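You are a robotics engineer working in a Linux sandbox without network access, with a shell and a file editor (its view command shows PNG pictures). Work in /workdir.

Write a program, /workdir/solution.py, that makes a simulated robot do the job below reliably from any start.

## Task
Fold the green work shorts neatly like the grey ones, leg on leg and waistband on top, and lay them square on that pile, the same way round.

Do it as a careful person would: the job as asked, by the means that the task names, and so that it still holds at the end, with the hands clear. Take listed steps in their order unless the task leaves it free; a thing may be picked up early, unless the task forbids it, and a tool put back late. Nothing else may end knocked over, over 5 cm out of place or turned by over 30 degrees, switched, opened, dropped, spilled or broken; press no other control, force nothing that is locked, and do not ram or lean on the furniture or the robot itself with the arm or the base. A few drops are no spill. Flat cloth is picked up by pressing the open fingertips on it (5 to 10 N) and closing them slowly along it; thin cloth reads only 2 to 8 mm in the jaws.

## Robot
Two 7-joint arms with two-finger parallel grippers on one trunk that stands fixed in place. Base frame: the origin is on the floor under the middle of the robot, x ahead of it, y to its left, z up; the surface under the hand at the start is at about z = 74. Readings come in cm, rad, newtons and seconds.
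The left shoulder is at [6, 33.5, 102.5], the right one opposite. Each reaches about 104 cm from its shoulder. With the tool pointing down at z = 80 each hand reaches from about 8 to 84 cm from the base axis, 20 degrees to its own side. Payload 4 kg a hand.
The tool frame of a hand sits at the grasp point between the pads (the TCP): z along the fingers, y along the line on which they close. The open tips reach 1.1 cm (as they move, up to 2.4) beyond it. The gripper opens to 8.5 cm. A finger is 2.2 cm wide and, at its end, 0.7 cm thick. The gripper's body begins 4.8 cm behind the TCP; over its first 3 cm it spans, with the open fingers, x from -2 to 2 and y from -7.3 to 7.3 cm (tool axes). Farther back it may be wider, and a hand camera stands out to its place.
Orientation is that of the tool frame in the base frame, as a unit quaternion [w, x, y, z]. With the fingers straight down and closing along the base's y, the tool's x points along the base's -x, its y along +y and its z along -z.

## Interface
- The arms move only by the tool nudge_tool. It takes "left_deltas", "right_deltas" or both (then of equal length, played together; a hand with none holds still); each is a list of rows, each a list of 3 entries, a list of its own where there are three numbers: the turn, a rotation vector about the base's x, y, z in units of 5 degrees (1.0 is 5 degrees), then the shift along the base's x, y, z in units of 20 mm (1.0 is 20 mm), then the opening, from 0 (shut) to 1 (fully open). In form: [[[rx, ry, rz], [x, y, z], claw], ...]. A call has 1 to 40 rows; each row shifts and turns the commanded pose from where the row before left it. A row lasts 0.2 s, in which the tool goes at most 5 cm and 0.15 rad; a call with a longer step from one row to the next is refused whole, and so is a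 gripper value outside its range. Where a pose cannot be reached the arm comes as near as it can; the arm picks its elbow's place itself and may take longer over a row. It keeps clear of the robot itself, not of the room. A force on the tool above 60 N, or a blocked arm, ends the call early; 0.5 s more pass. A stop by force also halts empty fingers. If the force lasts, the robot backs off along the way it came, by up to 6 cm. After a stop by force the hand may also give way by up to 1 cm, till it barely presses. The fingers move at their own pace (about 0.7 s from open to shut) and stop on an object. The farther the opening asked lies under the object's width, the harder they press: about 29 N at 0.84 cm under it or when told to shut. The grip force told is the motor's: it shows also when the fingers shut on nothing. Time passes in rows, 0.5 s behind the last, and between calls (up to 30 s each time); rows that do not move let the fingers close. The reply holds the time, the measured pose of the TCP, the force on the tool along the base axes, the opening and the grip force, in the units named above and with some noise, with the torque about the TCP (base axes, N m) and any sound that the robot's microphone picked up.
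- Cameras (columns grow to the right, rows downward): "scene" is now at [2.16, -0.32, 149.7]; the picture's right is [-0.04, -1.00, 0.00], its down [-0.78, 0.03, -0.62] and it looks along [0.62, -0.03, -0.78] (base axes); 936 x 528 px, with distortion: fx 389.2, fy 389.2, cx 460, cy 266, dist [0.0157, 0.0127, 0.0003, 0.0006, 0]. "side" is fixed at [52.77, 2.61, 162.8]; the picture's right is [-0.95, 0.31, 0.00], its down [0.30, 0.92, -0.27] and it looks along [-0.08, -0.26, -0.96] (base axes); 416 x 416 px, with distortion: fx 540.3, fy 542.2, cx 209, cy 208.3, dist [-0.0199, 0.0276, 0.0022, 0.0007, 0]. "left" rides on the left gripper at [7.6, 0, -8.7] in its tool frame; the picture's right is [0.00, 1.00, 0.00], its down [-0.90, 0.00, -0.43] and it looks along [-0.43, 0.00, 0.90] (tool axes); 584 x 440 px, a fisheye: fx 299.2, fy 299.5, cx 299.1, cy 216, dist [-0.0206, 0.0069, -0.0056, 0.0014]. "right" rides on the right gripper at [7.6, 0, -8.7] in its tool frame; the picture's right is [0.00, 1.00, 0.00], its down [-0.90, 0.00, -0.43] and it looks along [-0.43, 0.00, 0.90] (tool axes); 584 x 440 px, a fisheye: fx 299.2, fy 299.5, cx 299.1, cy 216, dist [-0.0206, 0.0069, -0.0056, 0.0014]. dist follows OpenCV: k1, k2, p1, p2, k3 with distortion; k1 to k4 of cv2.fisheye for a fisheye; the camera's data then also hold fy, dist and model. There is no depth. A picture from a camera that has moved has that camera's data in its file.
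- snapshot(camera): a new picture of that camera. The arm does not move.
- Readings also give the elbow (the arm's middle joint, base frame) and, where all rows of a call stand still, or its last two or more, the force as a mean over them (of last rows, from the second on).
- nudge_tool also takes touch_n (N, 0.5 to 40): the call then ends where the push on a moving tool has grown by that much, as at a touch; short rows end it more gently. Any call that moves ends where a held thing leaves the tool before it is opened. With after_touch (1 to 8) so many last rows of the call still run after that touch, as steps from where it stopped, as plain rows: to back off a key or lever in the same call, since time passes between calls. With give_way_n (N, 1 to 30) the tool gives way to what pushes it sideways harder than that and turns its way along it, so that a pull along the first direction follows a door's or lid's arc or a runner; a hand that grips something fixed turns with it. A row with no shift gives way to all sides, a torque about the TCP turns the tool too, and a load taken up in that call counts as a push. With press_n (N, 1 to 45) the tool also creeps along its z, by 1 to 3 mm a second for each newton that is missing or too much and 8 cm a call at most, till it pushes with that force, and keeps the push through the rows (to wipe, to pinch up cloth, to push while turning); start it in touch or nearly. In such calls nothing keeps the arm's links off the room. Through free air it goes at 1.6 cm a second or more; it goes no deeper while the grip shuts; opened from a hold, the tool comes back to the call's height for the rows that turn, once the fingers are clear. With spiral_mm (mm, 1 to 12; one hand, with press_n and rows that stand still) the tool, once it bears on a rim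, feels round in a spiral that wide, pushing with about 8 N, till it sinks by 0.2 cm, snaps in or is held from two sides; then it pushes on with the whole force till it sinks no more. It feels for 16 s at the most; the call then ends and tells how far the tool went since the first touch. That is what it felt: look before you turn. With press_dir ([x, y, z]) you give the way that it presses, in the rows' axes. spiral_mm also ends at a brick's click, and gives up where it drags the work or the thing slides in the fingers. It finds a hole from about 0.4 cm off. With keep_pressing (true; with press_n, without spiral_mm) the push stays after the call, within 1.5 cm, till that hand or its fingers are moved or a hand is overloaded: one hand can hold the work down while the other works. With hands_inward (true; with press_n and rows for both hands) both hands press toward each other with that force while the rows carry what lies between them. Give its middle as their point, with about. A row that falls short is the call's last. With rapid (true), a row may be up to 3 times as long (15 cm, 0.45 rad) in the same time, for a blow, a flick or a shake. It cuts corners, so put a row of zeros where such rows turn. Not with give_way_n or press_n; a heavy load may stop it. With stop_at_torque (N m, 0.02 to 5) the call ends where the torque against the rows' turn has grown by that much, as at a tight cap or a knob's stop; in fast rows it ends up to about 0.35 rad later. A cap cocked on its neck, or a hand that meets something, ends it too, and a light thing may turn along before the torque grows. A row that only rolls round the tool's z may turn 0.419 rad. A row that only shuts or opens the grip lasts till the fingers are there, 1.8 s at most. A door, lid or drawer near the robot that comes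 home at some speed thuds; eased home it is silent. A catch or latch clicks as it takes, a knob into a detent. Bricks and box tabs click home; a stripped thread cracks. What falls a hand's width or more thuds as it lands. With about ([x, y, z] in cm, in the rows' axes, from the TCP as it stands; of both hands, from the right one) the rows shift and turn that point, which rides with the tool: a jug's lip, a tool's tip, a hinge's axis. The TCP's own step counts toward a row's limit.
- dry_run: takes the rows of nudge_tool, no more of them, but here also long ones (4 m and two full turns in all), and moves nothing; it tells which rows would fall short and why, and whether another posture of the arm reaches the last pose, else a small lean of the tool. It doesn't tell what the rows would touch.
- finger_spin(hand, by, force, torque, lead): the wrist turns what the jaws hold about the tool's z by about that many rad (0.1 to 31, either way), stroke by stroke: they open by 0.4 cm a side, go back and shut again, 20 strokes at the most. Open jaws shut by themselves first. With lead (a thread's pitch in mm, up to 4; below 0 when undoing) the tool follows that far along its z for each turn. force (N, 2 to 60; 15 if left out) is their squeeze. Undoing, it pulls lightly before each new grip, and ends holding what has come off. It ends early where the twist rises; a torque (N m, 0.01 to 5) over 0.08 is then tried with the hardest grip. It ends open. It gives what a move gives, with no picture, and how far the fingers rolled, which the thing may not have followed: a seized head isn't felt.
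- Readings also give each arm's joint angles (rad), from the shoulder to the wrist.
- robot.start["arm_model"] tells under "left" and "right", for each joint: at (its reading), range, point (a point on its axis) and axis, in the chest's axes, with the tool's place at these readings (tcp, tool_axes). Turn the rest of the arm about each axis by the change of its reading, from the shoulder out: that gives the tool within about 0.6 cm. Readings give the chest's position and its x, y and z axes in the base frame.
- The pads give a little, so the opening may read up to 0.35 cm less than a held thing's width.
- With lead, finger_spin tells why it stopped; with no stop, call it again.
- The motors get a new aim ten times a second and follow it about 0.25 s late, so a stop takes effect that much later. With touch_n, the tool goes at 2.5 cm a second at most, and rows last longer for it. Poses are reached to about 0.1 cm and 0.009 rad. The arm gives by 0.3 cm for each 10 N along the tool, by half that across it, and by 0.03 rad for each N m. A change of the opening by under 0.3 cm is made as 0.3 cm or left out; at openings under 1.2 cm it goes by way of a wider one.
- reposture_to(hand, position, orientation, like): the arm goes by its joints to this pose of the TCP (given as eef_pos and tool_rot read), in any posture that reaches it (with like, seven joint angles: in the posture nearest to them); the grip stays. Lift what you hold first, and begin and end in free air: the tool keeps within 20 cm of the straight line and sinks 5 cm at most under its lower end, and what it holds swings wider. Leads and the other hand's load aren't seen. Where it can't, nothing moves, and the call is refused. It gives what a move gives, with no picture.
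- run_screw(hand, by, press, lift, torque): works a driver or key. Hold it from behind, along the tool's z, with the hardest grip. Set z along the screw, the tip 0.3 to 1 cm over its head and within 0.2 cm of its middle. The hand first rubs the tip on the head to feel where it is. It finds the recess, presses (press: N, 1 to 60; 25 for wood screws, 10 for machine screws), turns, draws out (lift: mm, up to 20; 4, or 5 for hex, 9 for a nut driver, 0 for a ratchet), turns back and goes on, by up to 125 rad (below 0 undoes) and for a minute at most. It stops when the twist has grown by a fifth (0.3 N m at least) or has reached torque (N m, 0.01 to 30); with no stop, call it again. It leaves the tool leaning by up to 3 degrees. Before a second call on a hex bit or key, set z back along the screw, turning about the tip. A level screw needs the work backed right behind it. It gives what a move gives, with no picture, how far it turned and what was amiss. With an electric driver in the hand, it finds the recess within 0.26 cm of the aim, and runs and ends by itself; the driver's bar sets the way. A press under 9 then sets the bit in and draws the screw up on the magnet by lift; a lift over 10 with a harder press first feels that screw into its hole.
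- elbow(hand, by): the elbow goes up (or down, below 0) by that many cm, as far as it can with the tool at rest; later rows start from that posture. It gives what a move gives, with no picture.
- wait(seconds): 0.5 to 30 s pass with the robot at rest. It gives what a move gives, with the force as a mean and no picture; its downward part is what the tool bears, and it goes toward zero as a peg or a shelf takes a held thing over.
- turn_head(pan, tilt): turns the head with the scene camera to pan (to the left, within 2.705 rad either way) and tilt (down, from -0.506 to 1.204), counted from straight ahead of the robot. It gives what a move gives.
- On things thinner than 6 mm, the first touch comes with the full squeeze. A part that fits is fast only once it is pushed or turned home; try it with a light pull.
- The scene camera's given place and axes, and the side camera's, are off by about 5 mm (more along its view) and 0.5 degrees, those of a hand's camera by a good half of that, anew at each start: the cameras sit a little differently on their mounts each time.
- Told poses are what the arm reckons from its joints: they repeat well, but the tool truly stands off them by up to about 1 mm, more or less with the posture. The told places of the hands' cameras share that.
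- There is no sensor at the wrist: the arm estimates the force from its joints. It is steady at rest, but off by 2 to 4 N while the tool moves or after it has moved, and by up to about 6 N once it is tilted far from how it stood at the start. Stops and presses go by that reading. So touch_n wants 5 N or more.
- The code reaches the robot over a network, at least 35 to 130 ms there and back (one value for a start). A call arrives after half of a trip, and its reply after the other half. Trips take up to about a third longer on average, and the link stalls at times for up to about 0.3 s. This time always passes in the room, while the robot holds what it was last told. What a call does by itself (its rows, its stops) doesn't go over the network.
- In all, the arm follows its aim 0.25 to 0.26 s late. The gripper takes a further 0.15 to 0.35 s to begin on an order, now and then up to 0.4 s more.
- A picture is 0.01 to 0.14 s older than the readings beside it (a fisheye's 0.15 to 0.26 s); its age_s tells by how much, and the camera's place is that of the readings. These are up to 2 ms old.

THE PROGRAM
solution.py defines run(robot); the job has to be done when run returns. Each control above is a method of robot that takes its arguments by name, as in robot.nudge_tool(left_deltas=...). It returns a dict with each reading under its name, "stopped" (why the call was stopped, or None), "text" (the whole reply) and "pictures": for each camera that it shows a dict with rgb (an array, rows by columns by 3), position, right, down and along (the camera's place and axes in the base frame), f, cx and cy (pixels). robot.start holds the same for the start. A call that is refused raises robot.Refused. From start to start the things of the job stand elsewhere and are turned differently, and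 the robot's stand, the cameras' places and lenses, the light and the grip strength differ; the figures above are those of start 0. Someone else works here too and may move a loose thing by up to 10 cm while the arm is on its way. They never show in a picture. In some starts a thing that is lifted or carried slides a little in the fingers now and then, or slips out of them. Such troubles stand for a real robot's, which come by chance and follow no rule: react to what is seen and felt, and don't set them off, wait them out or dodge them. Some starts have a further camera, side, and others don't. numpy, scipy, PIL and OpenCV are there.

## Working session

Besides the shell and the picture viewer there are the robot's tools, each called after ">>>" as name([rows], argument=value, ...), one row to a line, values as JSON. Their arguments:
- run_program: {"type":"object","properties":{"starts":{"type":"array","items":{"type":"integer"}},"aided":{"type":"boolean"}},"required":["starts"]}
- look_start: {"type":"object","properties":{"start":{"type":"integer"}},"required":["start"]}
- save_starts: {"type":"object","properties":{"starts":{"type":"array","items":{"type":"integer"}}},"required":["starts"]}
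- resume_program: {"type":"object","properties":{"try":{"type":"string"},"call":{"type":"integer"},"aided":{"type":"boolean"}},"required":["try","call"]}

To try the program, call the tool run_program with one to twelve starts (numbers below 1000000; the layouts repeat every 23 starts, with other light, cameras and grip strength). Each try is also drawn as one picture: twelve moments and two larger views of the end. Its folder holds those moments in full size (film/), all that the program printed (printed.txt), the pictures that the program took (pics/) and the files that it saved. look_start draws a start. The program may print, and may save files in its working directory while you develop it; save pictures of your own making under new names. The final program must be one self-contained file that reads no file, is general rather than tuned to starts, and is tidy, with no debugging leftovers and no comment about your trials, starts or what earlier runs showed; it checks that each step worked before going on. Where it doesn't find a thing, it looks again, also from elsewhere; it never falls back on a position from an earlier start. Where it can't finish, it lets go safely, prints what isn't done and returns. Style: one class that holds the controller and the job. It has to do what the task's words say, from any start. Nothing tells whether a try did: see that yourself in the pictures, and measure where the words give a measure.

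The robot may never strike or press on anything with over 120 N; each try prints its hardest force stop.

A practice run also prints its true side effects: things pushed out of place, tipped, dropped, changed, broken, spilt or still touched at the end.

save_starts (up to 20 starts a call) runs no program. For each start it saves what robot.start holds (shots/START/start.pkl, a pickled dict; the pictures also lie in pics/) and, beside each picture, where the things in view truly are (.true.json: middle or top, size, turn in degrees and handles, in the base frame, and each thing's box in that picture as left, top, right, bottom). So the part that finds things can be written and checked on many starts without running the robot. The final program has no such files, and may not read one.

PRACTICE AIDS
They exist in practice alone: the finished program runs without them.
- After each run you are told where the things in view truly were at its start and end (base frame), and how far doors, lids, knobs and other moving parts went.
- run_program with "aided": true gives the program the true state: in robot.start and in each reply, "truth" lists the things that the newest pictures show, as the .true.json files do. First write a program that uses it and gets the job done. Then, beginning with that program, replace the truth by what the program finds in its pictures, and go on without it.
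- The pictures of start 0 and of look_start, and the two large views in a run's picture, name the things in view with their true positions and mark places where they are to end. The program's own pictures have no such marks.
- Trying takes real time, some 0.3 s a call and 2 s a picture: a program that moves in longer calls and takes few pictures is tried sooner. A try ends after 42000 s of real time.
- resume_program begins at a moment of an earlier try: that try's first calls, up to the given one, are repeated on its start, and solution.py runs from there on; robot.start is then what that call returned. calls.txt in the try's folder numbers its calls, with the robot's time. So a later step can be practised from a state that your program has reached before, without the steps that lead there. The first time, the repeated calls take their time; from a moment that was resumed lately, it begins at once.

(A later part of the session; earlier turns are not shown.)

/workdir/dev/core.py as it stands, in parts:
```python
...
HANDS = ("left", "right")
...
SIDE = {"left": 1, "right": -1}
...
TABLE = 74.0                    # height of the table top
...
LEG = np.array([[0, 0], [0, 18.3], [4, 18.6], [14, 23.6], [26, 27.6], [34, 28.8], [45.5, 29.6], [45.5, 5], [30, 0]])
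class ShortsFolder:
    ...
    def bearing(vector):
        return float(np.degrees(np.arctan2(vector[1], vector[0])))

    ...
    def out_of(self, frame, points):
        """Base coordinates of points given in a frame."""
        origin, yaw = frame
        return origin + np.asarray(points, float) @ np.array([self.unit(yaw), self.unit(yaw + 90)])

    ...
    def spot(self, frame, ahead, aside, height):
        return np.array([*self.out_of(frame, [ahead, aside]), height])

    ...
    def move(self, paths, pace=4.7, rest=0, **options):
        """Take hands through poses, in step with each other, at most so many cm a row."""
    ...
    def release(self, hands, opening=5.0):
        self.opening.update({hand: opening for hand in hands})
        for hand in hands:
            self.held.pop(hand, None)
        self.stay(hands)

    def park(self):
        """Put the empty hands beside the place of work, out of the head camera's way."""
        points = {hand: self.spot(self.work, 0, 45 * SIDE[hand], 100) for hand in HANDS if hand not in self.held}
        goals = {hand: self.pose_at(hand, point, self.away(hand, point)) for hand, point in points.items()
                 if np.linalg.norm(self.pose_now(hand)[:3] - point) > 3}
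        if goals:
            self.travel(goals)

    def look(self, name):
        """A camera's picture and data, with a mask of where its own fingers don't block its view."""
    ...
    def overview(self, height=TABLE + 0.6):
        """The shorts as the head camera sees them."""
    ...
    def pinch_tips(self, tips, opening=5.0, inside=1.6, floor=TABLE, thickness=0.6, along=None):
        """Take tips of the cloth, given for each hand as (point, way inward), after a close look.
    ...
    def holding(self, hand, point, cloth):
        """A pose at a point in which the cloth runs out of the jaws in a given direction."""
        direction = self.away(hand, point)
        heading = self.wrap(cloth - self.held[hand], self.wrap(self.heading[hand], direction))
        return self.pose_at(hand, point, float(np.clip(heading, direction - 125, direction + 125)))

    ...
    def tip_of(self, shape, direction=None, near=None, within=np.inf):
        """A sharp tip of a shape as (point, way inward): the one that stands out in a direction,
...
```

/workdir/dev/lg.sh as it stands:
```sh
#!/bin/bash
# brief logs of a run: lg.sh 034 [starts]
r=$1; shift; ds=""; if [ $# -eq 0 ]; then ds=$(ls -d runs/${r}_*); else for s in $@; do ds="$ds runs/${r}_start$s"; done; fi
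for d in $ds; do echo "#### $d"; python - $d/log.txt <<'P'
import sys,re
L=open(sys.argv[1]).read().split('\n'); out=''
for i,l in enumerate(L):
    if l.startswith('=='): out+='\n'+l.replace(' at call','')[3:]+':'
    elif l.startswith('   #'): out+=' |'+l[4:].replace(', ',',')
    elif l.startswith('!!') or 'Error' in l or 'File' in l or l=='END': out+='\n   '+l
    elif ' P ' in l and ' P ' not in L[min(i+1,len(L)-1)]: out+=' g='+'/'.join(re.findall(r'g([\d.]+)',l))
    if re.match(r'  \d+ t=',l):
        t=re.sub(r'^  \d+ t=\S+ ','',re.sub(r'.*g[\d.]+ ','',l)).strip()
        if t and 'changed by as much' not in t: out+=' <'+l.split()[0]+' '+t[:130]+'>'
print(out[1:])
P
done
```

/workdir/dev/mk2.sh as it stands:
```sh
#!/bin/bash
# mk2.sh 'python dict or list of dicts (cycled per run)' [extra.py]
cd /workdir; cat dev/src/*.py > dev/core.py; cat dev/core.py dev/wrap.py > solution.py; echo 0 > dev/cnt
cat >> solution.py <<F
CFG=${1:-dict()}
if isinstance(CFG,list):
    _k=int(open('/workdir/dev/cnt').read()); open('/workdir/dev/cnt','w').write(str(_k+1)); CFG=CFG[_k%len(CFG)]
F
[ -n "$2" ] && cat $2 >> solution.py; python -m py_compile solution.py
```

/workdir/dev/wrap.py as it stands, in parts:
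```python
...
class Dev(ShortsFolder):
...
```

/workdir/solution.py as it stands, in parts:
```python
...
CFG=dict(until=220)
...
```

```bash
cd /workdir; cat dev/mock.py dev/mock_shapes.py; cat dev/top.py; cat dev/lib.py | head -220; ls runs | tail -30
```

```text
"""kinematic mock: python dev/mock.py [layouts]"""
import sys,pickle,traceback,numpy as np,cv2
sys.path.insert(0,'/workdir/dev')
from scipy.spatial.transform import Rotation as Rot
import core
from core import *
T=pickle.load(open('/workdir/dev/tables.pkl','rb'))
class Robot:
    class Refused(Exception): pass
    def __init__(s,n):
        s.start=pickle.load(open(f'/workdir/shots/{n}/start.pkl','rb')); s.st={k:v for k,v in s.start.items() if k!='pictures'}; s.st['stopped']=None; s.t=0; s.warn={}; s.c=None; s.limit=None
    def nudge_tool(s,**k):
        st=dict(s.st); st['stopped']=None
        H=[h for h in HANDS if h+'_deltas' in k]; n=len(k[H[0]+'_deltas']); assert 1<=n<=40 and all(len(k[h+'_deltas'])==n for h in H)
        for i in range(n):
            for h in H:
                r,d,g=k[h+'_deltas'][i]; r=np.radians(np.array(r)*5); d=np.array(d)*2
                if np.linalg.norm(r)>.15 or np.linalg.norm(d)>5 or not 0<=g<=1: raise s.Refused(f'{r} {d} {g}')
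                q=st[h+'_tool_rot']; R=Rot.from_rotvec(r)*Rot.from_quat([*q[1:],q[0]]); q=R.as_quat()
                st[h+'_tool_rot']=[q[3],*q[:3]]; st[h+'_eef_pos']=p=np.array(st[h+'_eef_pos'])+d; st[h+'_finger_gap']=max(.4,g*8.5)
                w=p-30.95*R.apply([0,0,1])-SHOULDER[h]; sp=np.linalg.norm(w)
                up=np.degrees(np.arcsin(w[2]/sp)+np.arccos(np.clip((sp**2+42**2-31.4**2)/(2*sp*42),-1,1)))
                rel=abs(s.c.wrap(s.c.heading[h]-s.c.away(h,p)))
                for name,v,lim in (('far',sp,72.5),('steep',up,84),('near',-sp,-25),('body',-np.hypot(*p[:2]),-20)):
                    if v>lim: key=(s.c.step_name,h[0],name); s.warn[key]=max(s.warn.get(key,-99),round(v))
            s.t+=.2
            if 'touch_n' in k and s.limit and np.linalg.norm(st['left_eef_pos']-st['right_eef_pos'])>s.limit: st['stopped']='touch'; break
        s.t+=.6; s.st=st; return st
    def turn_head(s,**k): s.t+=1; return s.st
    def snapshot(s,camera): return {'pictures':s.start['pictures']}
class Mock(ShortsFolder):
    step_name=''
    def find_table(s,c): s.table,s.table_width=T[s.n]; return True
    def poly(s,P):
        corner=P.min(0)-20; m=np.zeros(tuple(np.int32((np.ptp(P,axis=0)+40)/CELL)),np.uint8); cv2.fillPoly(m,[np.int32((P-corner)/CELL)[:,::-1]],1)
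        m,o=s.largest(m); cells=corner+np.argwhere(m)*CELL
        d=cv2.distanceTransform(m,cv2.DIST_L2,5)-cv2.distanceTransform(1-m,cv2.DIST_L2,5)
        return dict(corner=corner,cells=cells,cover=cells,edge=corner+o*CELL,area=len(cells)*CELL**2,depth=cv2.GaussianBlur(d*CELL,(0,0),1.))
    def flat(s,u): return (s.out_of(s.work,[u+17.8,27.8]),s.work[1]-90+14)
    def shape_of(s,camera,colour,centre,radius,height): return s.poly(SHAPES(s,colour))
    def silhouette(s):
        L,R={'take_lowest':(65,65),'hand_over':(65,65)}.get(s.step_name) or ((42,14) if s.robot.limit is None else (48,25))
        return np.array([[L,13],[R,-13.]])
    def note(s,*v):
        s.notes.append(v)
        if v[0]=='lay': s.near=v[2]
    def do(s,step):
        s.step_name=step.__name__; s.seq.append(s.step_name)
        if s.step_name=='take_apex': s.robot.limit=50
        if len(s.seq)>40: return None
        try: return step()
        except RuntimeError as e: s.robot.warn['FAIL '+s.step_name]=str(e); raise SystemExit
exec(open('/workdir/dev/mock_shapes.py').read())
if __name__=='__main__':
  for n in [int(a) for a in sys.argv[1:]] or range(23):
    r=Robot(n); c=Mock(r); r.c=c; c.n=n; c.notes=[]; c.seq=[]
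    try: c.run()
    except SystemExit: pass
    print(n,f't={r.t:.0f}',c.seq[-1],*[np.round(v[1:]).tolist() for v in c.notes if v[0] in SHOW],*[f"{'.'.join(k) if isinstance(k,tuple) else k}={v}" for k,v in r.warn.items()])
SHOW=('lay',)
FULL=np.vstack([LEG[1:],(LEG[1:-1]*[1,-1])[::-1]])
def SHAPES(s,colour):
    n=s.step_name; W=lambda P:s.out_of(s.work,np.array(P,float))
    if n=='take_corner': return s.out_of(s.table,np.array([[15,-22],[15,-40],[33,-42],[33,-30],[40,-25],[33,-22.]]))
    if n=='take_lowest': return W([[8,24],[30,20],[30,-10],[28,-18],[15,-8]])
    if n=='take_apex': return W([[2,23],[38,2],[2,-35]])
    if n=='take_far_seam': return s.out_of(s.flat(s.near),FULL)
    if n in('fold_legs',): return s.out_of(s.flat(0),FULL)
    return s.out_of(s.flat(0),LEG*[1,-1])
import sys,pickle,glob; sys.path.insert(0,'/workdir/dev')
from geo import *
# top.py cols res x0 x1 y0 y1 files(pkl)...   prefix 'r:' = raw picture
cols=int(sys.argv[1]); res=float(sys.argv[2]); x0,x1,y0,y1=map(float,sys.argv[3:7]); ims=[]
H,W=len(np.arange(x1,x0,-res)),len(np.arange(y1,y0,-res))
for f in sys.argv[7:]:
    raw=f.startswith('r:'); f=f[2:] if raw else f
    g=sorted(glob.glob(f))
    if not g: ims.append(np.zeros((H,W,3),np.uint8)); continue
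    f=g[-1]; p=pickle.load(open(f,'rb')); t=p.get('truth') or {}
    if raw:
        im=p['rgb'][:,:,::-1].copy()
        if 'own_corners' in t:
            for k,u in enumerate(project(p,t['own_corners'])): cv2.circle(im,tuple(np.int32(u)),4,(0,0,255) if k<2 else (255,0,0),1)
        h,w=im.shape[:2]; ww=min(w,int(h*W/H)); im=cv2.resize(im[:,(w-ww)//2:(w+ww)//2],(W,H),interpolation=cv2.INTER_AREA)
    else:
        im=ortho(p,x0,x1,y0,y1,74.5,res)[:,:,::-1].copy()
        for k,c in enumerate(t.get('own_corners',[])): cv2.circle(im,(int((y1-c[1])/res),int((x1-c[0])/res)),4,(0,0,255) if k<2 else (255,0,0),1)
    im=np.clip(im*(150/max(60,np.percentile(im,75))),0,255).astype(np.uint8)
    cv2.putText(im,f.replace('runs/','').replace('.pkl','').replace('start',''),(3,12),0,.42,(0,0,255),1); ims.append(im)
while len(ims)%cols: ims.append(ims[0]*0)
cv2.imwrite('/workdir/out/a.png',np.vstack([np.hstack(ims[i:i+cols]) for i in range(0,len(ims),cols)]))
import numpy as np, cv2, time, pickle, json
from scipy.spatial.transform import Rotation as Rot
FLIP=Rot.from_quat([1,0,0,0])
SH={'left':np.array([6,33.5,102.5]),'right':np.array([6,-33.5,102.5])}
OT={'left':'right','right':'left'}
def U(a): return np.array([np.cos(np.radians(a)),np.sin(np.radians(a))])
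def ang(v): return float(np.degrees(np.arctan2(v[1],v[0])))
def pose(p,head=0,tilt=0,tdir=None):
    """x y z heading leanx leany"""
    return np.array([*p,head,*(tilt*U(head if tdir is None else tdir))],float)
def rot_of(v):
    return Rot.from_rotvec(np.radians([v[5],-v[4],0]))*Rot.from_euler('z',v[3],degrees=True)*FLIP
def ext(gap): return np.sqrt(5.72**2-(gap/2-.55)**2)-3.28
_LOG=open('log.txt','a')
def P(*a): print(*a,file=_LOG,flush=True)
class C:
    def __init__(s,robot):
        s.r=robot; s.st=robot.start; s.n=0; s.t0=time.time()
        s.claw={h:(0.0 if s.st[h+'_grip_force']>5 else min(1,s.st[h+'_finger_gap']/8.5)) for h in SH}
    def pos(s,h): return np.array(s.st[h+'_eef_pos'],float)
    def rot(s,h): q=s.st[h+'_tool_rot']; return Rot.from_quat([*q[1:],q[0]])
    def cur(s,h):
        R=s.rot(h); z=R.apply([0,0,1]); t=np.degrees(np.arccos(np.clip(-z[2],-1,1))); l=t*U(ang(z))
        x=(Rot.from_rotvec(np.radians([l[1],-l[0],0])).inv()*R).apply([1,0,0]); a=ang(x)
        j=s.st[h+'_joint angles']; est=np.degrees(j[6]+j[4]*np.cos(j[5])*(abs(j[5])<1))*(-1 if h=='left' else 1)+ang(s.pos(h)-SH[h])
        a+=360*np.round((est-a)/360)
        return np.array([*s.pos(h),a,*l])
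    def log(s,tag):
        st=s.st; w=[l[:170] for l in st['text'].split('\n') if 'reach' in l or 'sound' in l or 'heard' in l or 'left the' in l]
        P(f"[{tag}] t={st['clock']} real={time.time()-s.t0:.0f}",*[f"| {h[0]} {np.round(s.pos(h),1).tolist()} F{st[h+'_wrist_force']} gap {st[h+'_finger_gap']}" for h in SH],(st['stopped'] or '')[:70],*w)
        if any('reach' in l for l in w) and 'shut' not in tag: raise RuntimeError('short')
    def truth(s,st=None):
        for t in (st or s.st).get('truth',[]) or []:
            if t['name']=='green shorts': return t
    def oc(s): return np.array(s.truth()['own_corners'])
    def nudge(s,tag='',**k):
        s.st=s.r.nudge_tool(**k); s.log(tag); return s.st
    def go(s,tag='',extra=0,step=4.5,rstep=0.14,claw={},**k):
        g={h:k.pop(h) for h in SH if h in k}
        g={h:np.atleast_2d(v) for h,v in g.items()}
        cur={h:s.cur(h) for h in g}; V={h:[cur[h]] for h in g}
        for i in range(len(next(iter(g.values())))):
            st=step[i] if np.ndim(step) else step
            n=1
            for h in g:
                d=g[h][i]-V[h][-1]
                n=max(n,int(np.ceil(max(np.linalg.norm(d[:3])/st,np.radians(np.hypot(abs(d[3])+.45*np.linalg.norm(d[4:]),np.linalg.norm(d[4:])))/rstep)-1e-6)))
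            for h in g: V[h]+=list(np.linspace(V[h][-1],g[h][i],n+1)[1:])
        rows={}
        for h in g:
            s.claw[h]=float(claw.get(h,s.claw[h])); R=[rot_of(v) for v in V[h]]
            rows[h]=[[(np.degrees((R[i+1]*R[i].inv()).as_rotvec())/5).tolist(),((V[h][i+1]-V[h][i])[:3]/2).tolist(),s.claw[h]] for i in range(len(R)-1)]+[[[0,0,0],[0,0,0],s.claw[h]]]*extra
        for i in range(0,len(rows[h]),40):
            s.nudge(tag,**{a+'_deltas':b[i:i+40] for a,b in rows.items()},**k)
            if s.st['stopped']: break
    def grip(s,tag,**k):
        g={h:k.pop(h) for h in SH if h in k}; s.claw.update(g)
        s.nudge(tag,**{h+'_deltas':[[[0,0,0],[0,0,0],float(v)]] for h,v in g.items()},**k)
    def snap(s,cam,tag=''):
        r=s.r.snapshot(camera=cam); p=r['pictures'][cam]
        t=s.truth(r) or {}; s.st=dict(s.st,**{k:v for k,v in r.items() if k not in('text','stopped')}); s.n+=1
        P('snap',s.n,cam,tag,{k:v for k,v in t.items() if k not in('name','corners')})
        pickle.dump(dict(p,truth=t,st={k:v for k,v in r.items() if k!='pictures'}),open(f'p{s.n:02d}_{cam}_{tag}.pkl','wb'))
        return p
    def head(s,p):
        d=np.array(p)-[0,0,149.]
        s.st=s.r.turn_head(pan=float(np.arctan2(d[1],d[0])),tilt=float(np.clip(np.arctan2(-d[2],np.hypot(d[0],d[1])),-.5,1.2)))
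    def pinch(s,op=.6,z0=74.3,hover=88,press=7,**k):
        """hand=(xy, heading, tilt)"""
        def at(z): 
            return {h:pose([*(np.array(xy)[:2]-2.3*np.sin(np.radians(t))*U(hd)),z+(2.3*np.cos(np.radians(t))+1.1*np.sin(np.radians(t)))],hd,t) for h,(xy,hd,t) in k.items()}
        a,b=at(hover),at(z0+.6)
        s.go('down',claw={h:op for h in k},step=[4.5,4],**{h:[a[h],b[h]] for h in k})
        s.nudge('press',press_n=press,**{h+'_deltas':[[[0,0,0],[0,0,0],op]]*3 for h in k})
        s.grip('shut',press_n=press,**{h:0 for h in k})
    def shift(s,h,d):
        v=s.cur(h); v[:3]+=d; return v
KEYS={44.25:0,45.1:1,52.82:2,45.28:3,44.96:4,45.14:5,44.31:6,44.99:7,44.91:8,51.1:9,43.67:10,51.32:11}
def variant(robot): return KEYS[robot.start['left_eef_pos'][0]]
PARK={'left':pose([40,42,108],0),'right':pose([42,-50,108],0)}
def auto(h,p,head,lim=70.5,least=0,tdir=None):
    """pose with the least lean away from the shoulder that is in reach"""
    p=np.array(p,float); az=ang(p-SH[h]) if tdir is None else tdir
    for t in sorted(np.arange(-30,100,1.),key=lambda t:abs(t-least)):
        a=np.array([*(np.sin(np.radians(t))*U(az)),-np.cos(np.radians(t))]); w=p-30.95*a; d=w-SH[h]; r=np.linalg.norm(d)
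        if r>lim or r<26: continue
        b=np.arccos(np.clip((r*r+31.4**2-42**2)/(2*r*31.4),-1,1))
        bend=np.arccos(np.clip(a@d/r,-1,1))
        if bend-b<1.45: break
    return pose(p,head,t,az)
def azim(h,p): return ang(np.array(p)[:2]-SH[h][:2])
def both(c,tag,L,heads,lim=70.5,least=0,**k):
    """L: list of (left xyz, right xyz)"""
    c.go(tag,**{h:[auto(h,w[i],heads[i],lim,least) for w in L] for i,h in enumerate(SH)},**k)
def pinch1(c,h,xy,head=None,**k):
    v=auto(h,[*xy[:2],77],0); t=np.hypot(*v[4:])
    if t>0 or head is None: head=azim(h,xy)
    c.pinch(**{h:(xy,head,t)},**k)
def PF(X,Y,z,c0=(50.1,-50.3),yaw=7.): return [*(np.array(c0)+X*U(yaw)+Y*U(yaw+90)),z]
def one(c,h,tag,L,**k):
    """L: (xyz, heading)"""
    c.go(tag,**{h:[auto(h,p,hd) for p,hd in L]},**k)
def final(c,tag='end'):
    c.go('look',right=auto('right',PF(-3,0,104),0,least=15)); c.snap('right',tag)
    c.go('away',right=pose([30,-55,112],0)); c.head(PF(0,10,77)); c.snap('scene',tag)
def cycle(name,n):
    import os
    f='/workdir/dev/cnt_'+name; k=int(open(f).read()) if os.path.exists(f) else 0
    open(f,'w').write(str(k+1)); return k%n
def edge_pose(q,inward,tilt,gap,head,clear=.8,z0=74.2):
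    n=U(inward); s,co=np.sin(np.radians(tilt)),np.cos(np.radians(tilt))
    p=np.array(q)-clear*n+n*(gap/2*co-ext(gap)*s)
    return pose([*p,z0+ext(gap)*co+(gap/2+.7)*s],head,tilt,inward)
def edge_pinch(c,h,q,inward,tilt,head,gap=8.4,press=9,**k):
    v=edge_pose(q,inward,tilt,gap,head,**k); u=v.copy(); u[2]+=10
    c.go('pre',claw={h:gap/8.5},step=[4.5,4],**{h:[u,v]})
    c.nudge('press',press_n=press,**{h+'_deltas':[[[0,0,0],[0,0,0],gap/8.5]]*4}); c.snap(h,'open')
    c.grip('shut',press_n=press,**{h:0}); c.snap(h,'held')
def straddle(c,press=7,inside=2.4,**k):
    """hand=(tip xy, inward bisector deg, heading)"""
    g={h:pose([*(np.array(t)[:2]+inside*U(b)),74.25+ext(8.5)],hd) for h,(t,b,hd) in k.items()}
    c.go('pre',claw={h:1 for h in g},step=[4.5,4],**{h:[v+[0,0,9,0,0,0],v] for h,v in g.items()})
    for h in g: c.snap(h,'open')
    c.nudge('press',press_n=press,**{h+'_deltas':[[[0,0,0],[0,0,0],1]]*3 for h in g})
    c.grip('shut',press_n=press,**{h:0 for h in g})
    for h in g: c.snap(h,'held')
032_start16
032_start17
032_start18
032_start19
032_start20
032_start21
032_start22
032_start28
033_start0
033_start1
033_start3
033_start7
034_start0
034_start1
034_start12
034_start3
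034_start7
034_start9
035_start0
035_start1
035_start11
035_start17
035_start20
035_start7
036_start0
036_start1
036_start11
036_start17
036_start20
036_start7
```

```bash
cd /workdir; cat dev/e19.py; cat dev/e22.py; dev/lg.sh 036; ls runs/036_start17 runs/036_start17/*/ | head -80
```

```text
def run(robot):
    c=C(robot); h='left'; d=U(-74.5); p0=np.array([37.5,12.3])-4*d
    c.go('back',left=pose([*p0,83],15.5,9,-74.5),step=3)
    R=23
    L=[pose([*(p0+d*R*(1-np.cos(f))),79+15*np.sin(f)],15.5,t,-74.5) for f,t in zip(np.radians([40,65,90,115,140,160]),[5,0,0,-5,-10,-15])]
    L=[auto(h,v[:3],15.5) if np.linalg.norm(v[:2]-SH[h][:2])>62 else v for v in L]
    c.go('fold',left=L,step=3.5); c.snap('scene','mid'); c.snap('side','mid')
    c.go('fold',left=auto(h,[*(p0+d*2*R),79],15.5),step=3); c.snap('side','down')
    c.grip('open',left=.6); c.go('up',left=c.shift(h,[0,0,10])); c.snap(h,'up')
    c.go('away',left=PARK[h]); c.head([48,-15,74]); c.snap('scene','pack')
def run(robot):
    c=C(robot)
    a=np.array([53.,-5.]); b=np.array([26.,-12.3])
    c.go('look',left=pose([*(a+[2,3]),92],-120),right=pose([*(b+[0,0]),92],-30),claw={'left':1,'right':1})
    pl=c.snap('left','look'); pr=c.snap('right','look')
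    a,_=tip(pl,a,U(60),z=75); b,_=tip(pr,b,U(150),z=75); P('ab',a,b)
    straddle(c,left=(a,-120,-120),right=(b,-30,-30))
    A,B=c.pos('left'),c.pos('right'); M=(A+B)[:2]/2; w=np.linalg.norm((A-B)[:2])/2; a0=ang(A-B)
    def bar(m,z,a): return ([*(np.array(m)[:2]+w*U(a)),z],[*(np.array(m)[:2]-w*U(a)),z])
    def run_(tag,L,**k):
        c.go(tag,left=[auto('left',bar(*q)[0],-120+q[2]-a0) for q in L],right=[auto('right',bar(*q)[1],-30+q[2]-a0) for q in L],**k)
    run_('lift',[(M,83,a0),(M+6*U(-75),97,a0),(M+14*U(-75),108,a0)],step=3.5); c.snap('scene','lift')
    run_('turn',[([48,-28,0],108,a0+27),([55,-36,0],108,a0+54),(PF(14,2,0),108,97)],step=3.5); c.head(PF(10,0,90)); c.snap('scene','hang')
    run_('lay',[(PF(14,2,0),104,97),(PF(5,2,0),95,97),(PF(-4,2,0),87,97),(PF(-11.5,2,0),80.5,97)],step=3); c.snap('scene','down')
    c.grip('open',left=.7,right=.7); c.go('up',**{h:c.shift(h,[0,0,10]) for h in SH})
    c.go('away',left=pose([40,20,108],0))
    final(c)
#### runs/036_start0
survey 0 t=0:
take_corner 3 t=7: | tips [68.4,-3.7] [67.4,-3.5] -154.8 g=0.75
take_lowest 14 t=27: | hang left 28 65.0 | tips [72.7,-25.2] [72.5,-26.0] 121.8 g=0.45
stretch 26 t=52: | span 51.8 sides 44.5 25.0 depth 48.5 area 1424.2
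take_lowest 31 t=65: | hang right 32 72.0 | tips [85.7,9.8] [83.1,9.8] -147.1 g=0.33
stretch 45 t=92: | span 60.0 sides 41.0 20.5 depth 45.5 area 1459.2
take_apex 50 t=108: | tips [86.5,3.4] [84.5,3.4] -163.7 g=0.36
stretch 60 t=126: | span 44.2 sides 49.0 18.5 depth 52.5 area 1281.8
lay_flat 65 t=136: | lay 51.0 -21.0 12.0 -35.0 -8.0
take_far_seam 68 t=146: | far [17.1,19.5] [32.0,0.4] area 1081.6 <72 left hand out of reach, approached as far as the arm can: row 14 (row 14: the arm would meet the other arm; short by 1.2 cm and 0.> | tips [64.7,8.6] [62.9,8.8] -125.4 [78.9,-11.0] [77.9,-11.0] 164.2 g=0.27/0.27
draw_flat 78 t=160: <80 stopped in row 10 (right hand): the held thing left the tool; the commanded pose is now the measured one stopped in row 10 (right >
   !! FAIL the right hand has no cloth
   END
#### runs/036_start1
survey 0 t=0:
take_corner 3 t=7: | tips [68.4,-15.9] [68.2,-15.9] -170.4 g=0.32
take_lowest 14 t=26: | hang left 28 65.0 | tips [58.1,-30.4] [58.7,-31.4] 116.9 g=0.41
stretch 26 t=49: | span 59.9 sides 46.5 20.5 depth 48.0 area 1449.5
take_apex 31 t=64: | tips [81.3,-13.8] [79.9,-11.0] -146.9 g=0.41
stretch 41 t=85: | span 44.4 sides 54.0 20.5 depth 54.0 area 1707.5
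lay_flat 46 t=96: | lay 52.0 -16.0 14.0 -34.0 -8.0
take_far_seam 49 t=106: | far [10.5,29.6] [38.0,-7.7] area 1701.0 | tips [54.5,10.4] [54.3,10.4] -121.5 [76.5,-30.4] [76.1,-30.8] 150.2 g=0.41/0.36
draw_flat 59 t=121:
fold_legs 61 t=124: | near [3.6,28.2] [-8.4,-15.3] 45.1 -91.6
smooth_seam 67 t=133:
   END
#### runs/036_start11
survey 0 t=0:
take_corner 3 t=7: | tips [54.1,2.8] [53.7,2.6] -165.1 g=0.6
take_lowest 13 t=26: | hang left 32 70.5 | tips [51.3,-21.1] [50.9,-21.7] 50.8 g=0.4
stretch 25 t=53: | span 59.9 sides 45.5 21.0 depth 48.0 area 1491.0
take_apex 30 t=68: | tips [78.3,-4.1] [77.9,-3.3] 167.7 g=0.72
stretch 40 t=86: | span 46.3 sides 50.0 19.0 depth 52.5 area 1585.2
lay_flat 45 t=97: | lay 60.0 -16.0 16.0 -34.0 -10.0
take_far_seam 48 t=108: | far [11.7,30.8] [39.4,-7.6] area 1921.8 | tips [50.7,20.1] [50.5,20.3] -114.0 [76.3,-19.7] [75.5,-19.3] 153.6 g=0.76/0.32
draw_flat 58 t=123:
fold_legs 60 t=127: | near [2.0,25.3] [-6.7,-18.2] 44.4 -87.4
smooth_seam 66 t=135:
   END
#### runs/036_start17
survey 0 t=0:
take_corner 3 t=7: | tips [61.8,6.1] [60.8,6.1] -155.8 g=0.44
take_lowest 13 t=25: | hang left 32 62.0 | tips [69.5,-32.6] [69.5,-30.8] 134.9 g=0.36
stretch 25 t=52: | span 59.7 sides 44.0 20.5 depth 45.0 area 1424.5
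take_apex 30 t=66: | tips [86.1,-10.6] [84.9,-7.4] 165.5 g=0.48
stretch 40 t=85: | span 46.1 sides 50.0 19.0 depth 52.0 area 1666.0
lay_flat 45 t=96: | lay 50.0 -17.0 13.0 -35.0 -6.0
take_far_seam 48 t=106: | far [11.4,29.5] [39.6,-9.3] area 1762.3 | tips [61.3,19.2] [60.7,20.4] -122.6 [78.5,-25.6] [77.9,-23.6] 139.5 g=0.4/0.24
draw_flat 58 t=121:
fold_legs 60 t=125: | near [3.3,26.5] [-6.2,-17.6] 45.2 -88.2
smooth_seam 66 t=134:
   END
#### runs/036_start20
survey 0 t=0: <1 right hand out of reach, approached as far as the arm can: row 12 (row 12: joint 6, 7 at its end (1 is at the shoulder); short by >
   !! FAIL a move was refused: row 1 steps farther than a row can; nothing moved
   END
#### runs/036_start7
survey 0 t=0:
take_corner 3 t=7: | tips [74.3,1.6] [73.7,1.6] -179.8 g=0.53
take_lowest 14 t=26: | hang left 32 65.5 | tips [60.2,-18.5] [58.8,-18.5] 77.5 g=0.26
stretch 26 t=53: | span 59.4 sides 34.5 27.5 depth 41.5 area 1525.0
take_waist 31 t=68: | tips [81.2,-8.3] [79.6,-7.9] 172.4 g=0.49
stretch 41 t=90: | span 59.7 sides 30.5 23.0 depth 40.5 area 1181.8
take_lowest 46 t=104: | hang left 32 57.5 | tips [81.8,-29.1] [79.2,-28.7] 105.2 g=0.36
stretch 60 t=134: | span 59.9 sides 45.5 41.0 depth 46.0 area 1616.0
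take_waist 65 t=148: | tips [86.0,1.1] [84.0,2.3] -144.4 g=0.33
stretch 75 t=167: | span 60.0 sides 43.5 16.0 depth 43.5 area 1330.8
take_apex 80 t=181: | tips [82.0,-0.3] [80.2,1.9] -163.2 g=0.76
stretch 90 t=199: | span 44.3 sides 49.5 17.0 depth 51.5 area 1345.0
lay_flat 95 t=210: | lay 54.0 -21.0 12.0 -35.0 -8.0
take_far_seam 98 t=220:
   !! FAIL the shorts are not in sight
   END
runs/036_start17:
calls.txt
ck0.pkl
ck13.pkl
ck25.pkl
ck3.pkl
ck30.pkl
ck40.pkl
ck45.pkl
ck48.pkl
ck58.pkl
ck60.pkl
ck66.pkl
film
film.png
log.txt
p01_scene_survey.pkl
p02_scene_take_corner.pkl
p03_left_take_corner.pkl
p04_left_take_corner.pkl
p05_scene_take_lowest.pkl
p06_scene_take_lowest.pkl
p07_right_take_lowest.pkl
p08_scene_stretch.pkl
p09_scene_take_apex.pkl
p10_right_take_apex.pkl
p11_scene_stretch.pkl
p12_scene_take_far_seam.pkl
p13_left_take_far_seam.pkl
p14_right_take_far_seam.pkl
p15_scene_fold_legs.pkl
p16_left_fold_legs.pkl
p17_right_fold_legs.pkl
p18_scene_smooth_seam.pkl
p19_scene_smooth_seam.pkl
pics
printed.txt
solution.py

runs/036_start17/film/:
00_0s.png
01_11s.png
02_25s.png
03_38s.png
04_52s.png
05_72s.png
06_80s.png
07_97s.png
08_111s.png
09_126s.png
10_138s.png
11_150s.png

runs/036_start17/pics/:
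000_left.json
000_left.png
000_right.json
000_right.png
000_scene.json
000_scene.png
000_side.json
000_side.png
004_scene.json
004_scene.png
006_scene.json
006_scene.png
008_left.json
008_left.png
011_left.json
011_left.png
020_scene.json
020_scene.png
024_scene.json
024_scene.png
026_right.json
026_right.png
038_scene.json
038_scene.png
043_scene.json
043_scene.png
```

View /workdir/runs/036_start17/film.png

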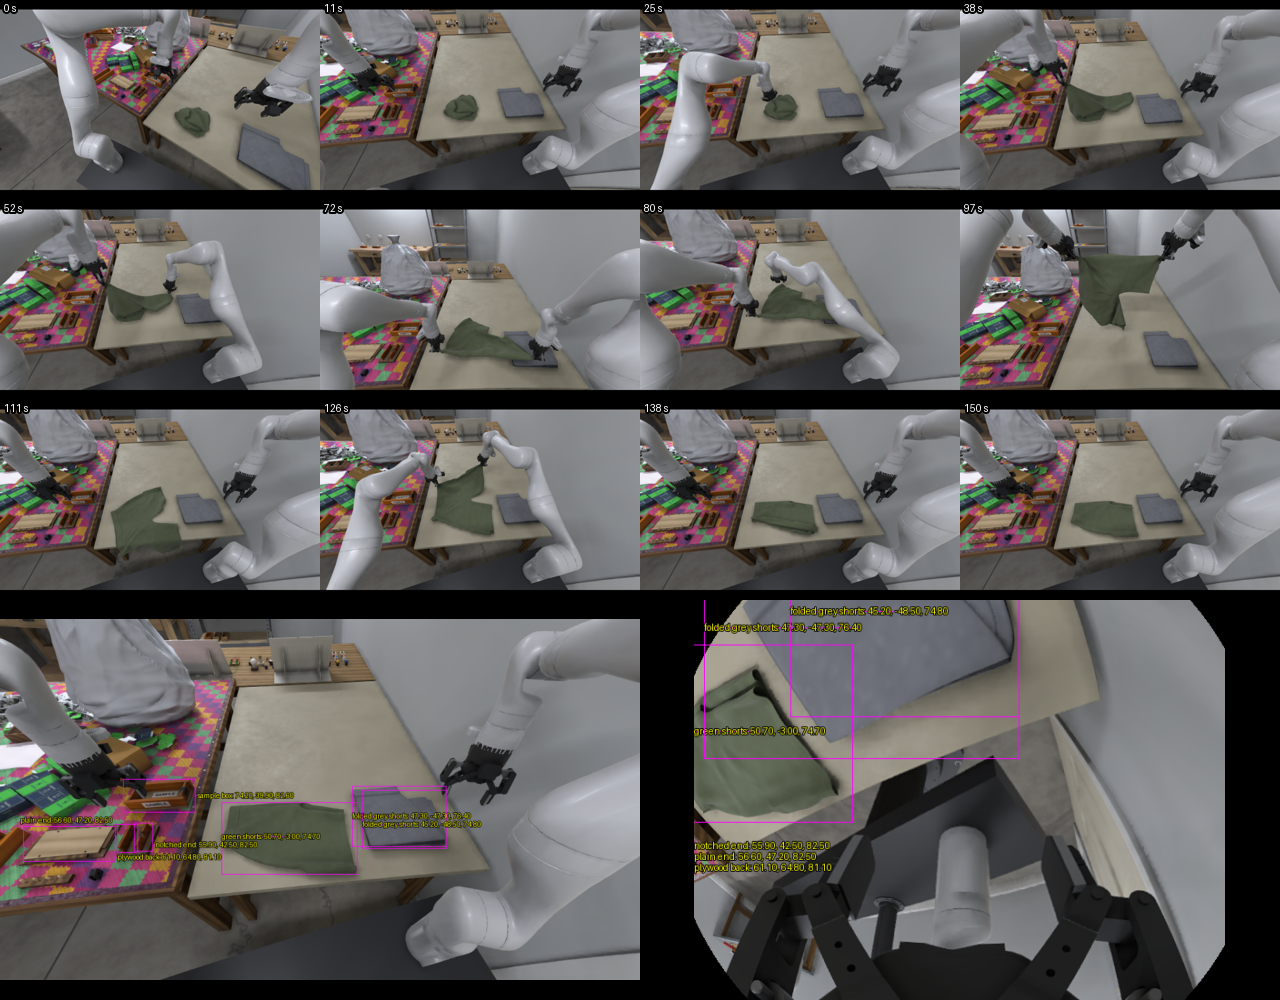

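```bash
cd /workdir; python dev/top.py 4 0.25 10 100 -45 45 runs/036_start17/p12* runs/036_start17/p15* runs/036_start17/p18* runs/036_start17/p19* runs/036_start11/p12* runs/036_start11/p15* runs/036_start11/p18* runs/036_start11/p19* runs/036_start1/p12* runs/036_start1/p15* runs/036_start1/p18* runs/036_start1/p19*; nproc
```

```text
2
```

View /workdir/out/a.png

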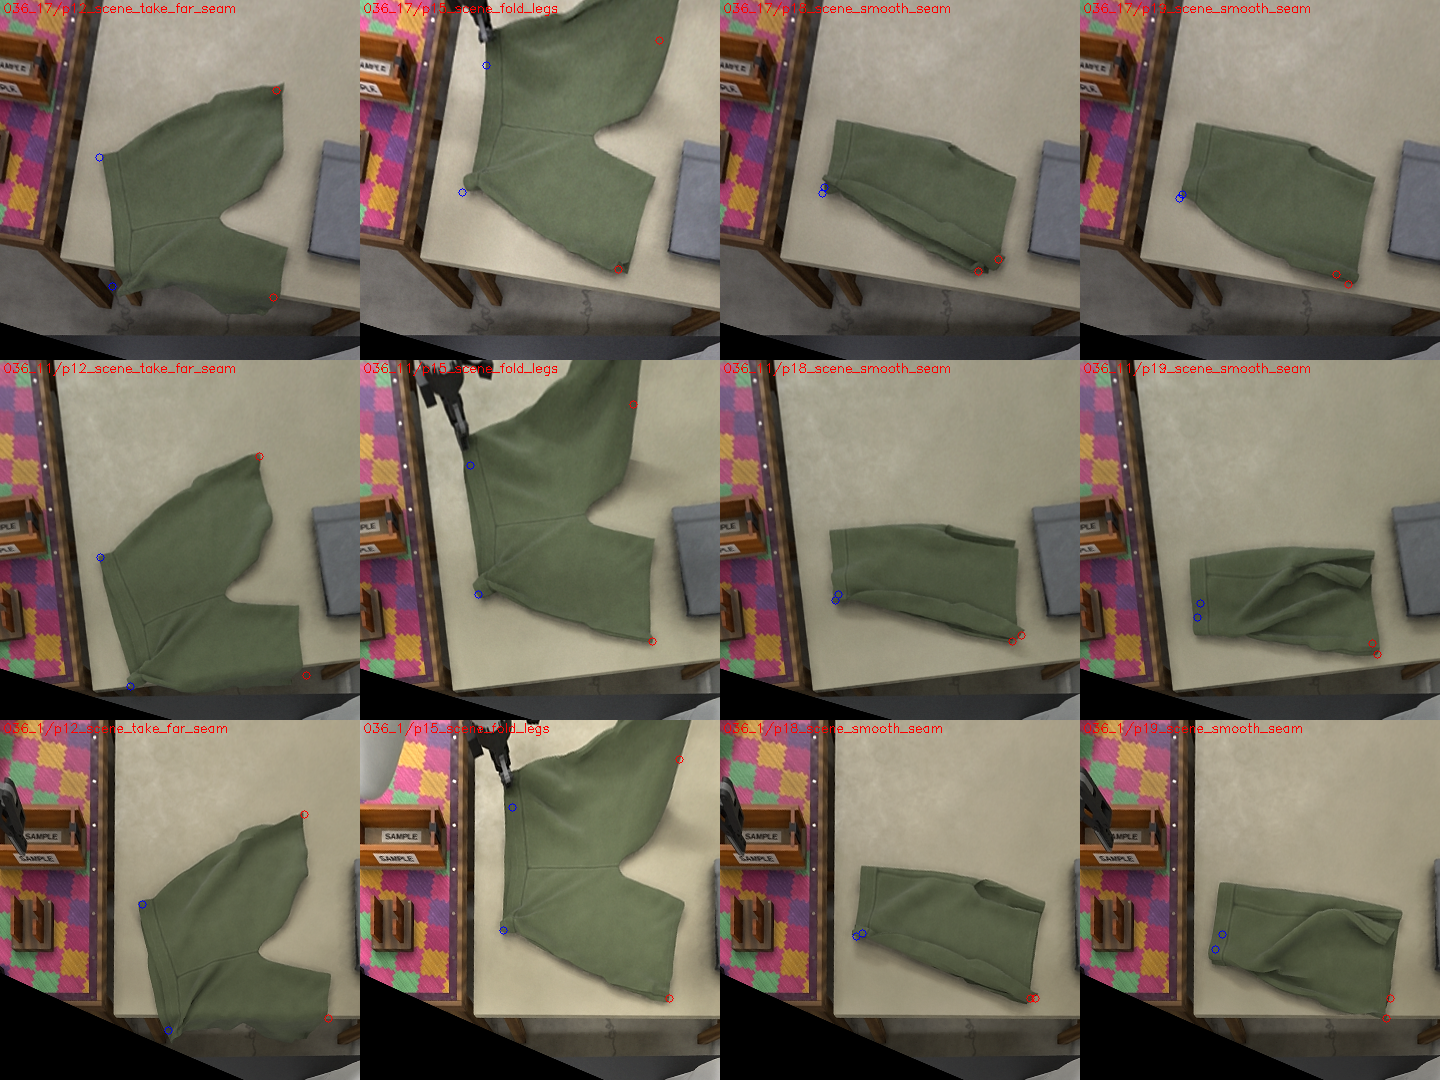

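```bash
cd /workdir; for f in 17 18 20 21 23; do echo "## e$f"; cat dev/e$f.py | cut -c1-220; done; ls runs | tr '\n' ' ' | sed 's/_start/:/g' | cut -c1-1200
```

```text
## e17
def run(robot):
    c=C(robot); v=cycle('e17',3); h='left'
    T=np.array([28.8,13.4]); 
    if v==0:
        p=T+2.4*U(-29.5); c.go('pre',left=pose([*p,90],-29.5),claw={h:1})
        c.go('down',left=pose([*p,74.2+ext(8.5)],-29.5),step=4); c.snap(h,'open')
        c.nudge('press',press_n=7,left_deltas=[[[0,0,0],[0,0,0],1]]*3)
        c.grip('shut',press_n=7,left=0)
    else:
        tilt={1:12,2:28}[v]; gap=7; e=U(15.5); n=U(-74.5)
        # outer fingertip on the table, 0.8 cm outside the waist edge
        q=T+9*e-1.0*n; s,co=np.sin(np.radians(tilt)),np.cos(np.radians(tilt))
        p=q+n*(gap/2*co-ext(gap)*s); z=74.15+ext(gap)*co+(gap/2+.7)*s
        c.go('pre',left=pose([*p,90],15.5,tilt,-74.5),claw={h:gap/8.5})
        c.go('down',left=pose([*p,z],15.5,tilt,-74.5),step=4); c.snap(h,'open')
        rows=[];g0=gap
        for g in np.linspace(gap,0,11)[1:]:
            dz=(ext(g)-ext(g0))*co+(g-g0)/2*s; dn=-(ext(g)-ext(g0))*s; g0=g
            rows.append([[0,0,0],[*(n*dn/2),dz/2],g/8.5])
        c.claw[h]=0; c.nudge('shut',left_deltas=rows+[[[0,0,0],[0,0,0],0]]*3)
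    c.snap(h,'held')
    c.go('lift',left=c.shift(h,[0,0,9]),extra=1); c.snap(h,'lift'); c.snap('scene','lift')
## e18
def run(robot):
    c=C(robot); v=cycle('e18',2); h='left'
    edge_pinch(c,h,np.array([28.8,13.4])+8*U(15.5),-74.5,[9,18][v],15.5,clear=.5)
    c.go('lift',left=c.shift(h,[0,0,9]),extra=1); c.snap(h,'lift'); c.snap('scene','lift')
## e20
def run(robot):
    c=C(robot); h='right'; n=U(-75); e=U(15)
    q=np.array([42.3,-8.0])
    c.go('look',right=pose([*(q-2*e),92],15),claw={h:1}); p=c.snap(h,'look')
    pts=cloth(p,q,7,76); pts=pts[np.abs((pts-q)@e)<1.2]; q=q+n*((pts-q)@n).min(); P('edge',q)
    edge_pinch(c,h,q,-75,15,15,clear=.3)
    one(c,h,'lift',[([*(q+3*n),84],15),([*(q+9*n),98],15),([50,-28,108],50),(PF(13,3,108),97)],extra=2,step=3.5)
    c.head(PF(10,0,90)); c.snap('scene','hang')
    one(c,h,'lay',[(PF(14,3,103),97),(PF(5,3,95),97),(PF(-4,3,87),97),(PF(-10,3,81.5),97)],step=3)
    c.snap('scene','down')
    c.grip('open',right=.8); c.go('up',right=c.shift(h,[0,0,10]))
    final(c)
## e21
def run(robot):
    c=C(robot); h='right'; v=cycle('e21',2)
    c.go('pre',left=pose([35,55,108],0),right=pose([35,5,100],15.5))
    edge_pinch(c,h,np.array([28.8,13.4])+[7,9][v]*U(15.5),-74.5,9,15.5,clear=.5)
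    p=c.pos(h); Y=[4.5,6.5][v]
    one(c,h,'lift',[(p+[0,0,6],15.5),([39,4,100],15.5),([44,-14,118],25),([50,-28,128],60),(PF(14,Y,128),97)],extra=3)
    c.head(PF(10,0,100)); c.snap('scene','hang')
    one(c,h,'lay',[(PF(15,Y,123),97),(PF(7,Y,117),97),(PF(-8,Y,106),97),(PF(-19,Y,99),97)],step=3)
    c.head(PF(0,0,77)); c.snap('scene','laid')
    one(c,h,'fold',[(PF(-12,Y,100),97),(PF(-4,Y,97),97),(PF(3,Y,90),97),(PF(7,Y,82),97)],step=3); c.snap('scene','down')
    c.grip('open',right=.6); c.go('up',right=c.shift(h,[0,0,10]))
    final(c)
## e23
def run(robot):
    c=C(robot)
    c.go('park',left=pose([22,52,112],20),right=pose([22,-52,112],-20),rstep=.149,step=4.9)
    c.st=robot.turn_head(pan=-0.3,tilt=0.95); c.snap('scene','a')
    g=np.array(c.truth()['centre'])
    c.go('look',left=auto('left',[g[0]-5,g[1],102],0,least=10)); c.snap('left','heap')
    p=[t for t in robot.start['truth'] if t['name']=='folded grey shorts']
    P(p); t=max(p,key=lambda t:t['centre'][2]); q=np.array(t['centre'][:2]); yaw=t['yaw']+90
    c.go('look',left=pose([22,52,112],20),right=auto('right',PF(-8,3,104,q,yaw),yaw,least=15)); c.snap('right','pile')
    pickle.dump(robot.start['truth'],open('truth.pkl','wb'))
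002:1 004:0 005:11 005:13 005:4 006:11 007:11 008:11 010:103 010:11 010:126 010:34 010:57 010:80 011:11 012:11 013:126 014:126 015:126 016:126 017:126 018:126 019:126 020:126 021:126 022:126 023:126 024:126 025:126 026:126 027:126 028:126 029:126 030:126 031:0 031:1 031:10 031:11 031:2 031:3 031:4 031:5 031:6 031:7 031:8 031:9 032:12 032:13 032:14 032:15 032:16 032:17 032:18 032:19 032:20 032:21 032:22 032:28 033:0 033:1 033:3 033:7 034:0 034:1 034:12 034:3 034:7 034:9 035:0 035:1 035:11 035:17 035:20 035:7 036:0 036:1 036:11 036:17 036:20 036:7 
```

```bash
cd /workdir; cat > dev/x1.py <<'E'
def take_far_seam(self):
    work = self.work
    self.park()
    shape = self.overview()
    tips = {"left": self.tip_of(shape, work[1] + 65), "right": self.tip_of(shape, work[1] - 15)}
    chord = self.bearing(tips["left"][0] - tips["right"][0])
    self.pinch_tips(tips, along=chord-CFG.get('jaw',0), inside=CFG.get('inside',1.6), opening=CFG.get('op',5))
    for h in HANDS: self.held[h]+=CFG.get('jaw',0)
    return self.draw_flat
def fold_legs(self):
    work = self.work
    shape = self.overview()
    waist, hem = (self.tip_of(shape, near=self.out_of(work, place), within=12)[0] for place in ([0, 23], [0, -23]))
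    yaw = self.bearing(hem - waist) + self.bearing(LEG[6] - LEG[1])
    leg = (self.out_of(((waist + hem) / 2, yaw), (LEG[1] + LEG[6]) / 2 * [-1, 1]), yaw)
    a,b=CFG['slack']
    grips = {"left": (1.1, 17.2, 0.8,a), "right": (44.4, 28.5, CFG.get('rise',.7),-b)}
    paths = {hand: [self.holding(hand, self.spot(leg, down+sl*k, out * np.cos(turn), TABLE + 1.8 + rise * out * np.sin(turn)),
                                 yaw + 90 - 90 * SIDE[hand] + 14 * np.cos(turn))
                    for turn,k in zip(np.radians([50, 75, 100, 125, 150, 170, 180]),[1,1,1,1,1,.8,0])]
             for hand, (down, out, rise,sl) in grips.items()}
    self.move({hand: path[:3] for hand, path in paths.items()}, pace=3.5)
    self.look('scene')
    self.move({hand: path[3:] for hand, path in paths.items()}, pace=CFG.get('pace',3.5))
    self.release(HANDS)
    self.leg = leg
    self.park(); self.overview()
Dev.take_far_seam=take_far_seam; Dev.fold_legs=fold_legs
E
bash dev/mk2.sh "[{'try':'036_start17','call':58,'slack':(.7,2)},{'try':'036_start17','call':58,'slack':(1.5,4)},{'try':'036_start17','call':48,'slack':(.7,2),'jaw':90},{'try':'036_start17','call':48,'slack':(0,0),'jaw':90,'inside':1.0}]" dev/x1.py
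```

```text
(no output)
```

>>> resume_program(try="036_start17", call=58, aided=true)

```text
start 17: the program crashed; ended at 121 s after 0 calls; force stops 0; side effects: ws shorts is still touched; picture: runs/037_start17/film.png
truly, at the start (base frame, cm): green shorts middle [52.0, -0.2, 77.3], its own corners (two of the hem, then the upper outer ends) [[47.1, -0.4, 74.1], [50.5, -11.7, 74.1], [61.5, -10.3, 74.4], [60.3, 4.8, 74.3]], the middle of its top edge [55.9, -7.1, 74.1], 19% lying open; notched end middle [55.9, 42.5, 82.5], turned -99.0 degrees; plain end middle [56.6, 47.2, 82.5], turned -99.0 degrees; sample box middle [74.2, 39.9, 82.6], turned -99.0 degrees; folded grey shorts middle [47.3, -47.3, 76.4], turned -98.0 degrees
truly, at the end (base frame, cm): green shorts middle [46.4, -2.9, 73.2], its own corners (two of the hem, then the upper outer ends) [[25.5, -23.2, 61.5], [77.2, -23.5, 76.3], [59.6, 19.5, 75.1], [29.0, 17.7, 68.5]], the middle of its top edge [43.7, 18.4, 74.2], 71% lying open; notched end middle [55.9, 42.5, 82.5], turned -99.0 degrees; sample box middle [74.2, 39.9, 82.6], turned -99.0 degrees; plain end middle [56.6, 47.2, 82.5], turned -99.0 degrees; folded grey shorts middle [47.3, -47.3, 76.4], turned -98.0 degrees; folded grey shorts middle [45.2, -48.5, 74.8], turned -101.0 degrees
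Traceback (most recent call last):
  File "solution.py", line 791, in run
    d.run()
    ~~~~~^^
  File "solution.py", line 741, in run
    step = self.do(step)
  File "solution.py", line 777, in do
    pickle.dump((name,{k:v for k,v in s.__dict__.items() if k not in('robot',)}|{'reading':{k:v for k,v in s.reading.items() if k!='pictures'}}),open(f'ck{sp.n}.pkl','wb'))
    ~~~~~~~~~~~^^^^^^^^^^^^^^^^^^^^^^^^^^^^^^^^^^^^^^^^^^^^^^^^^^^^^^^^^^^^^^^^^^^^^^^^^^^^^^^^^^^^^^^^^^^^^^^^^^^^^^^^^^^^^^^^^^^^^^^^^^^^^^^^^^^^^^^^^^^^^^^^^^^^^^^^^^^^^
_pickle.PicklingError: Can't pickle <class '<run_path>.Dev'>: import of module '<run_path>' failed
```

```bash
cd /workdir; sed -i "s/if k not in('robot',)}/if k!='robot' and not callable(v)}/" dev/wrap.py; bash dev/mk2.sh "[{'try':'036_start17','call':58,'slack':(.7,2)},{'try':'036_start17','call':58,'slack':(1.5,4)},{'try':'036_start17','call':48,'slack':(.7,2),'jaw':90},{'try':'036_start17','call':48,'slack':(0,0),'jaw':90,'inside':1.0}]" dev/x1.py; ls runs | tail -2
```

```text
036_start7
037_start17
```

>>> resume_program(try="036_start17", call=58, aided=true)

```text
start 17: the program ran to its end; ended at 138 s after 9 calls; force stops 0; side effects: none; picture: runs/038_start17/film.png
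truly, at the start (base frame, cm): green shorts middle [52.0, -0.2, 77.3], its own corners (two of the hem, then the upper outer ends) [[47.1, -0.4, 74.1], [50.5, -11.7, 74.1], [61.5, -10.3, 74.4], [60.3, 4.8, 74.3]], the middle of its top edge [55.9, -7.1, 74.1], 19% lying open; notched end middle [55.9, 42.5, 82.5], turned -99.0 degrees; plain end middle [56.6, 47.2, 82.5], turned -99.0 degrees; sample box middle [74.2, 39.9, 82.6], turned -99.0 degrees; folded grey shorts middle [47.3, -47.3, 76.4], turned -98.0 degrees
truly, at the end (base frame, cm): green shorts middle [51.9, -3.4, 74.8], its own corners (two of the hem, then the upper outer ends) [[31.9, -19.6, 75.5], [32.8, -23.3, 77.2], [53.1, 18.5, 78.1], [51.6, 19.5, 74.9]], the middle of its top edge [68.7, 16.2, 75.5], 44% lying open; notched end middle [55.9, 42.5, 82.5], turned -99.0 degrees; plain end middle [56.6, 47.2, 82.5], turned -99.0 degrees; sample box middle [74.2, 39.9, 82.6], turned -99.0 degrees; folded grey shorts middle [47.3, -47.3, 76.4], turned -98.0 degrees; folded grey shorts middle [45.2, -48.5, 74.8], turned -101.0 degrees; plywood back middle [61.1, 64.8, 81.1], turned -99.0 degrees
```

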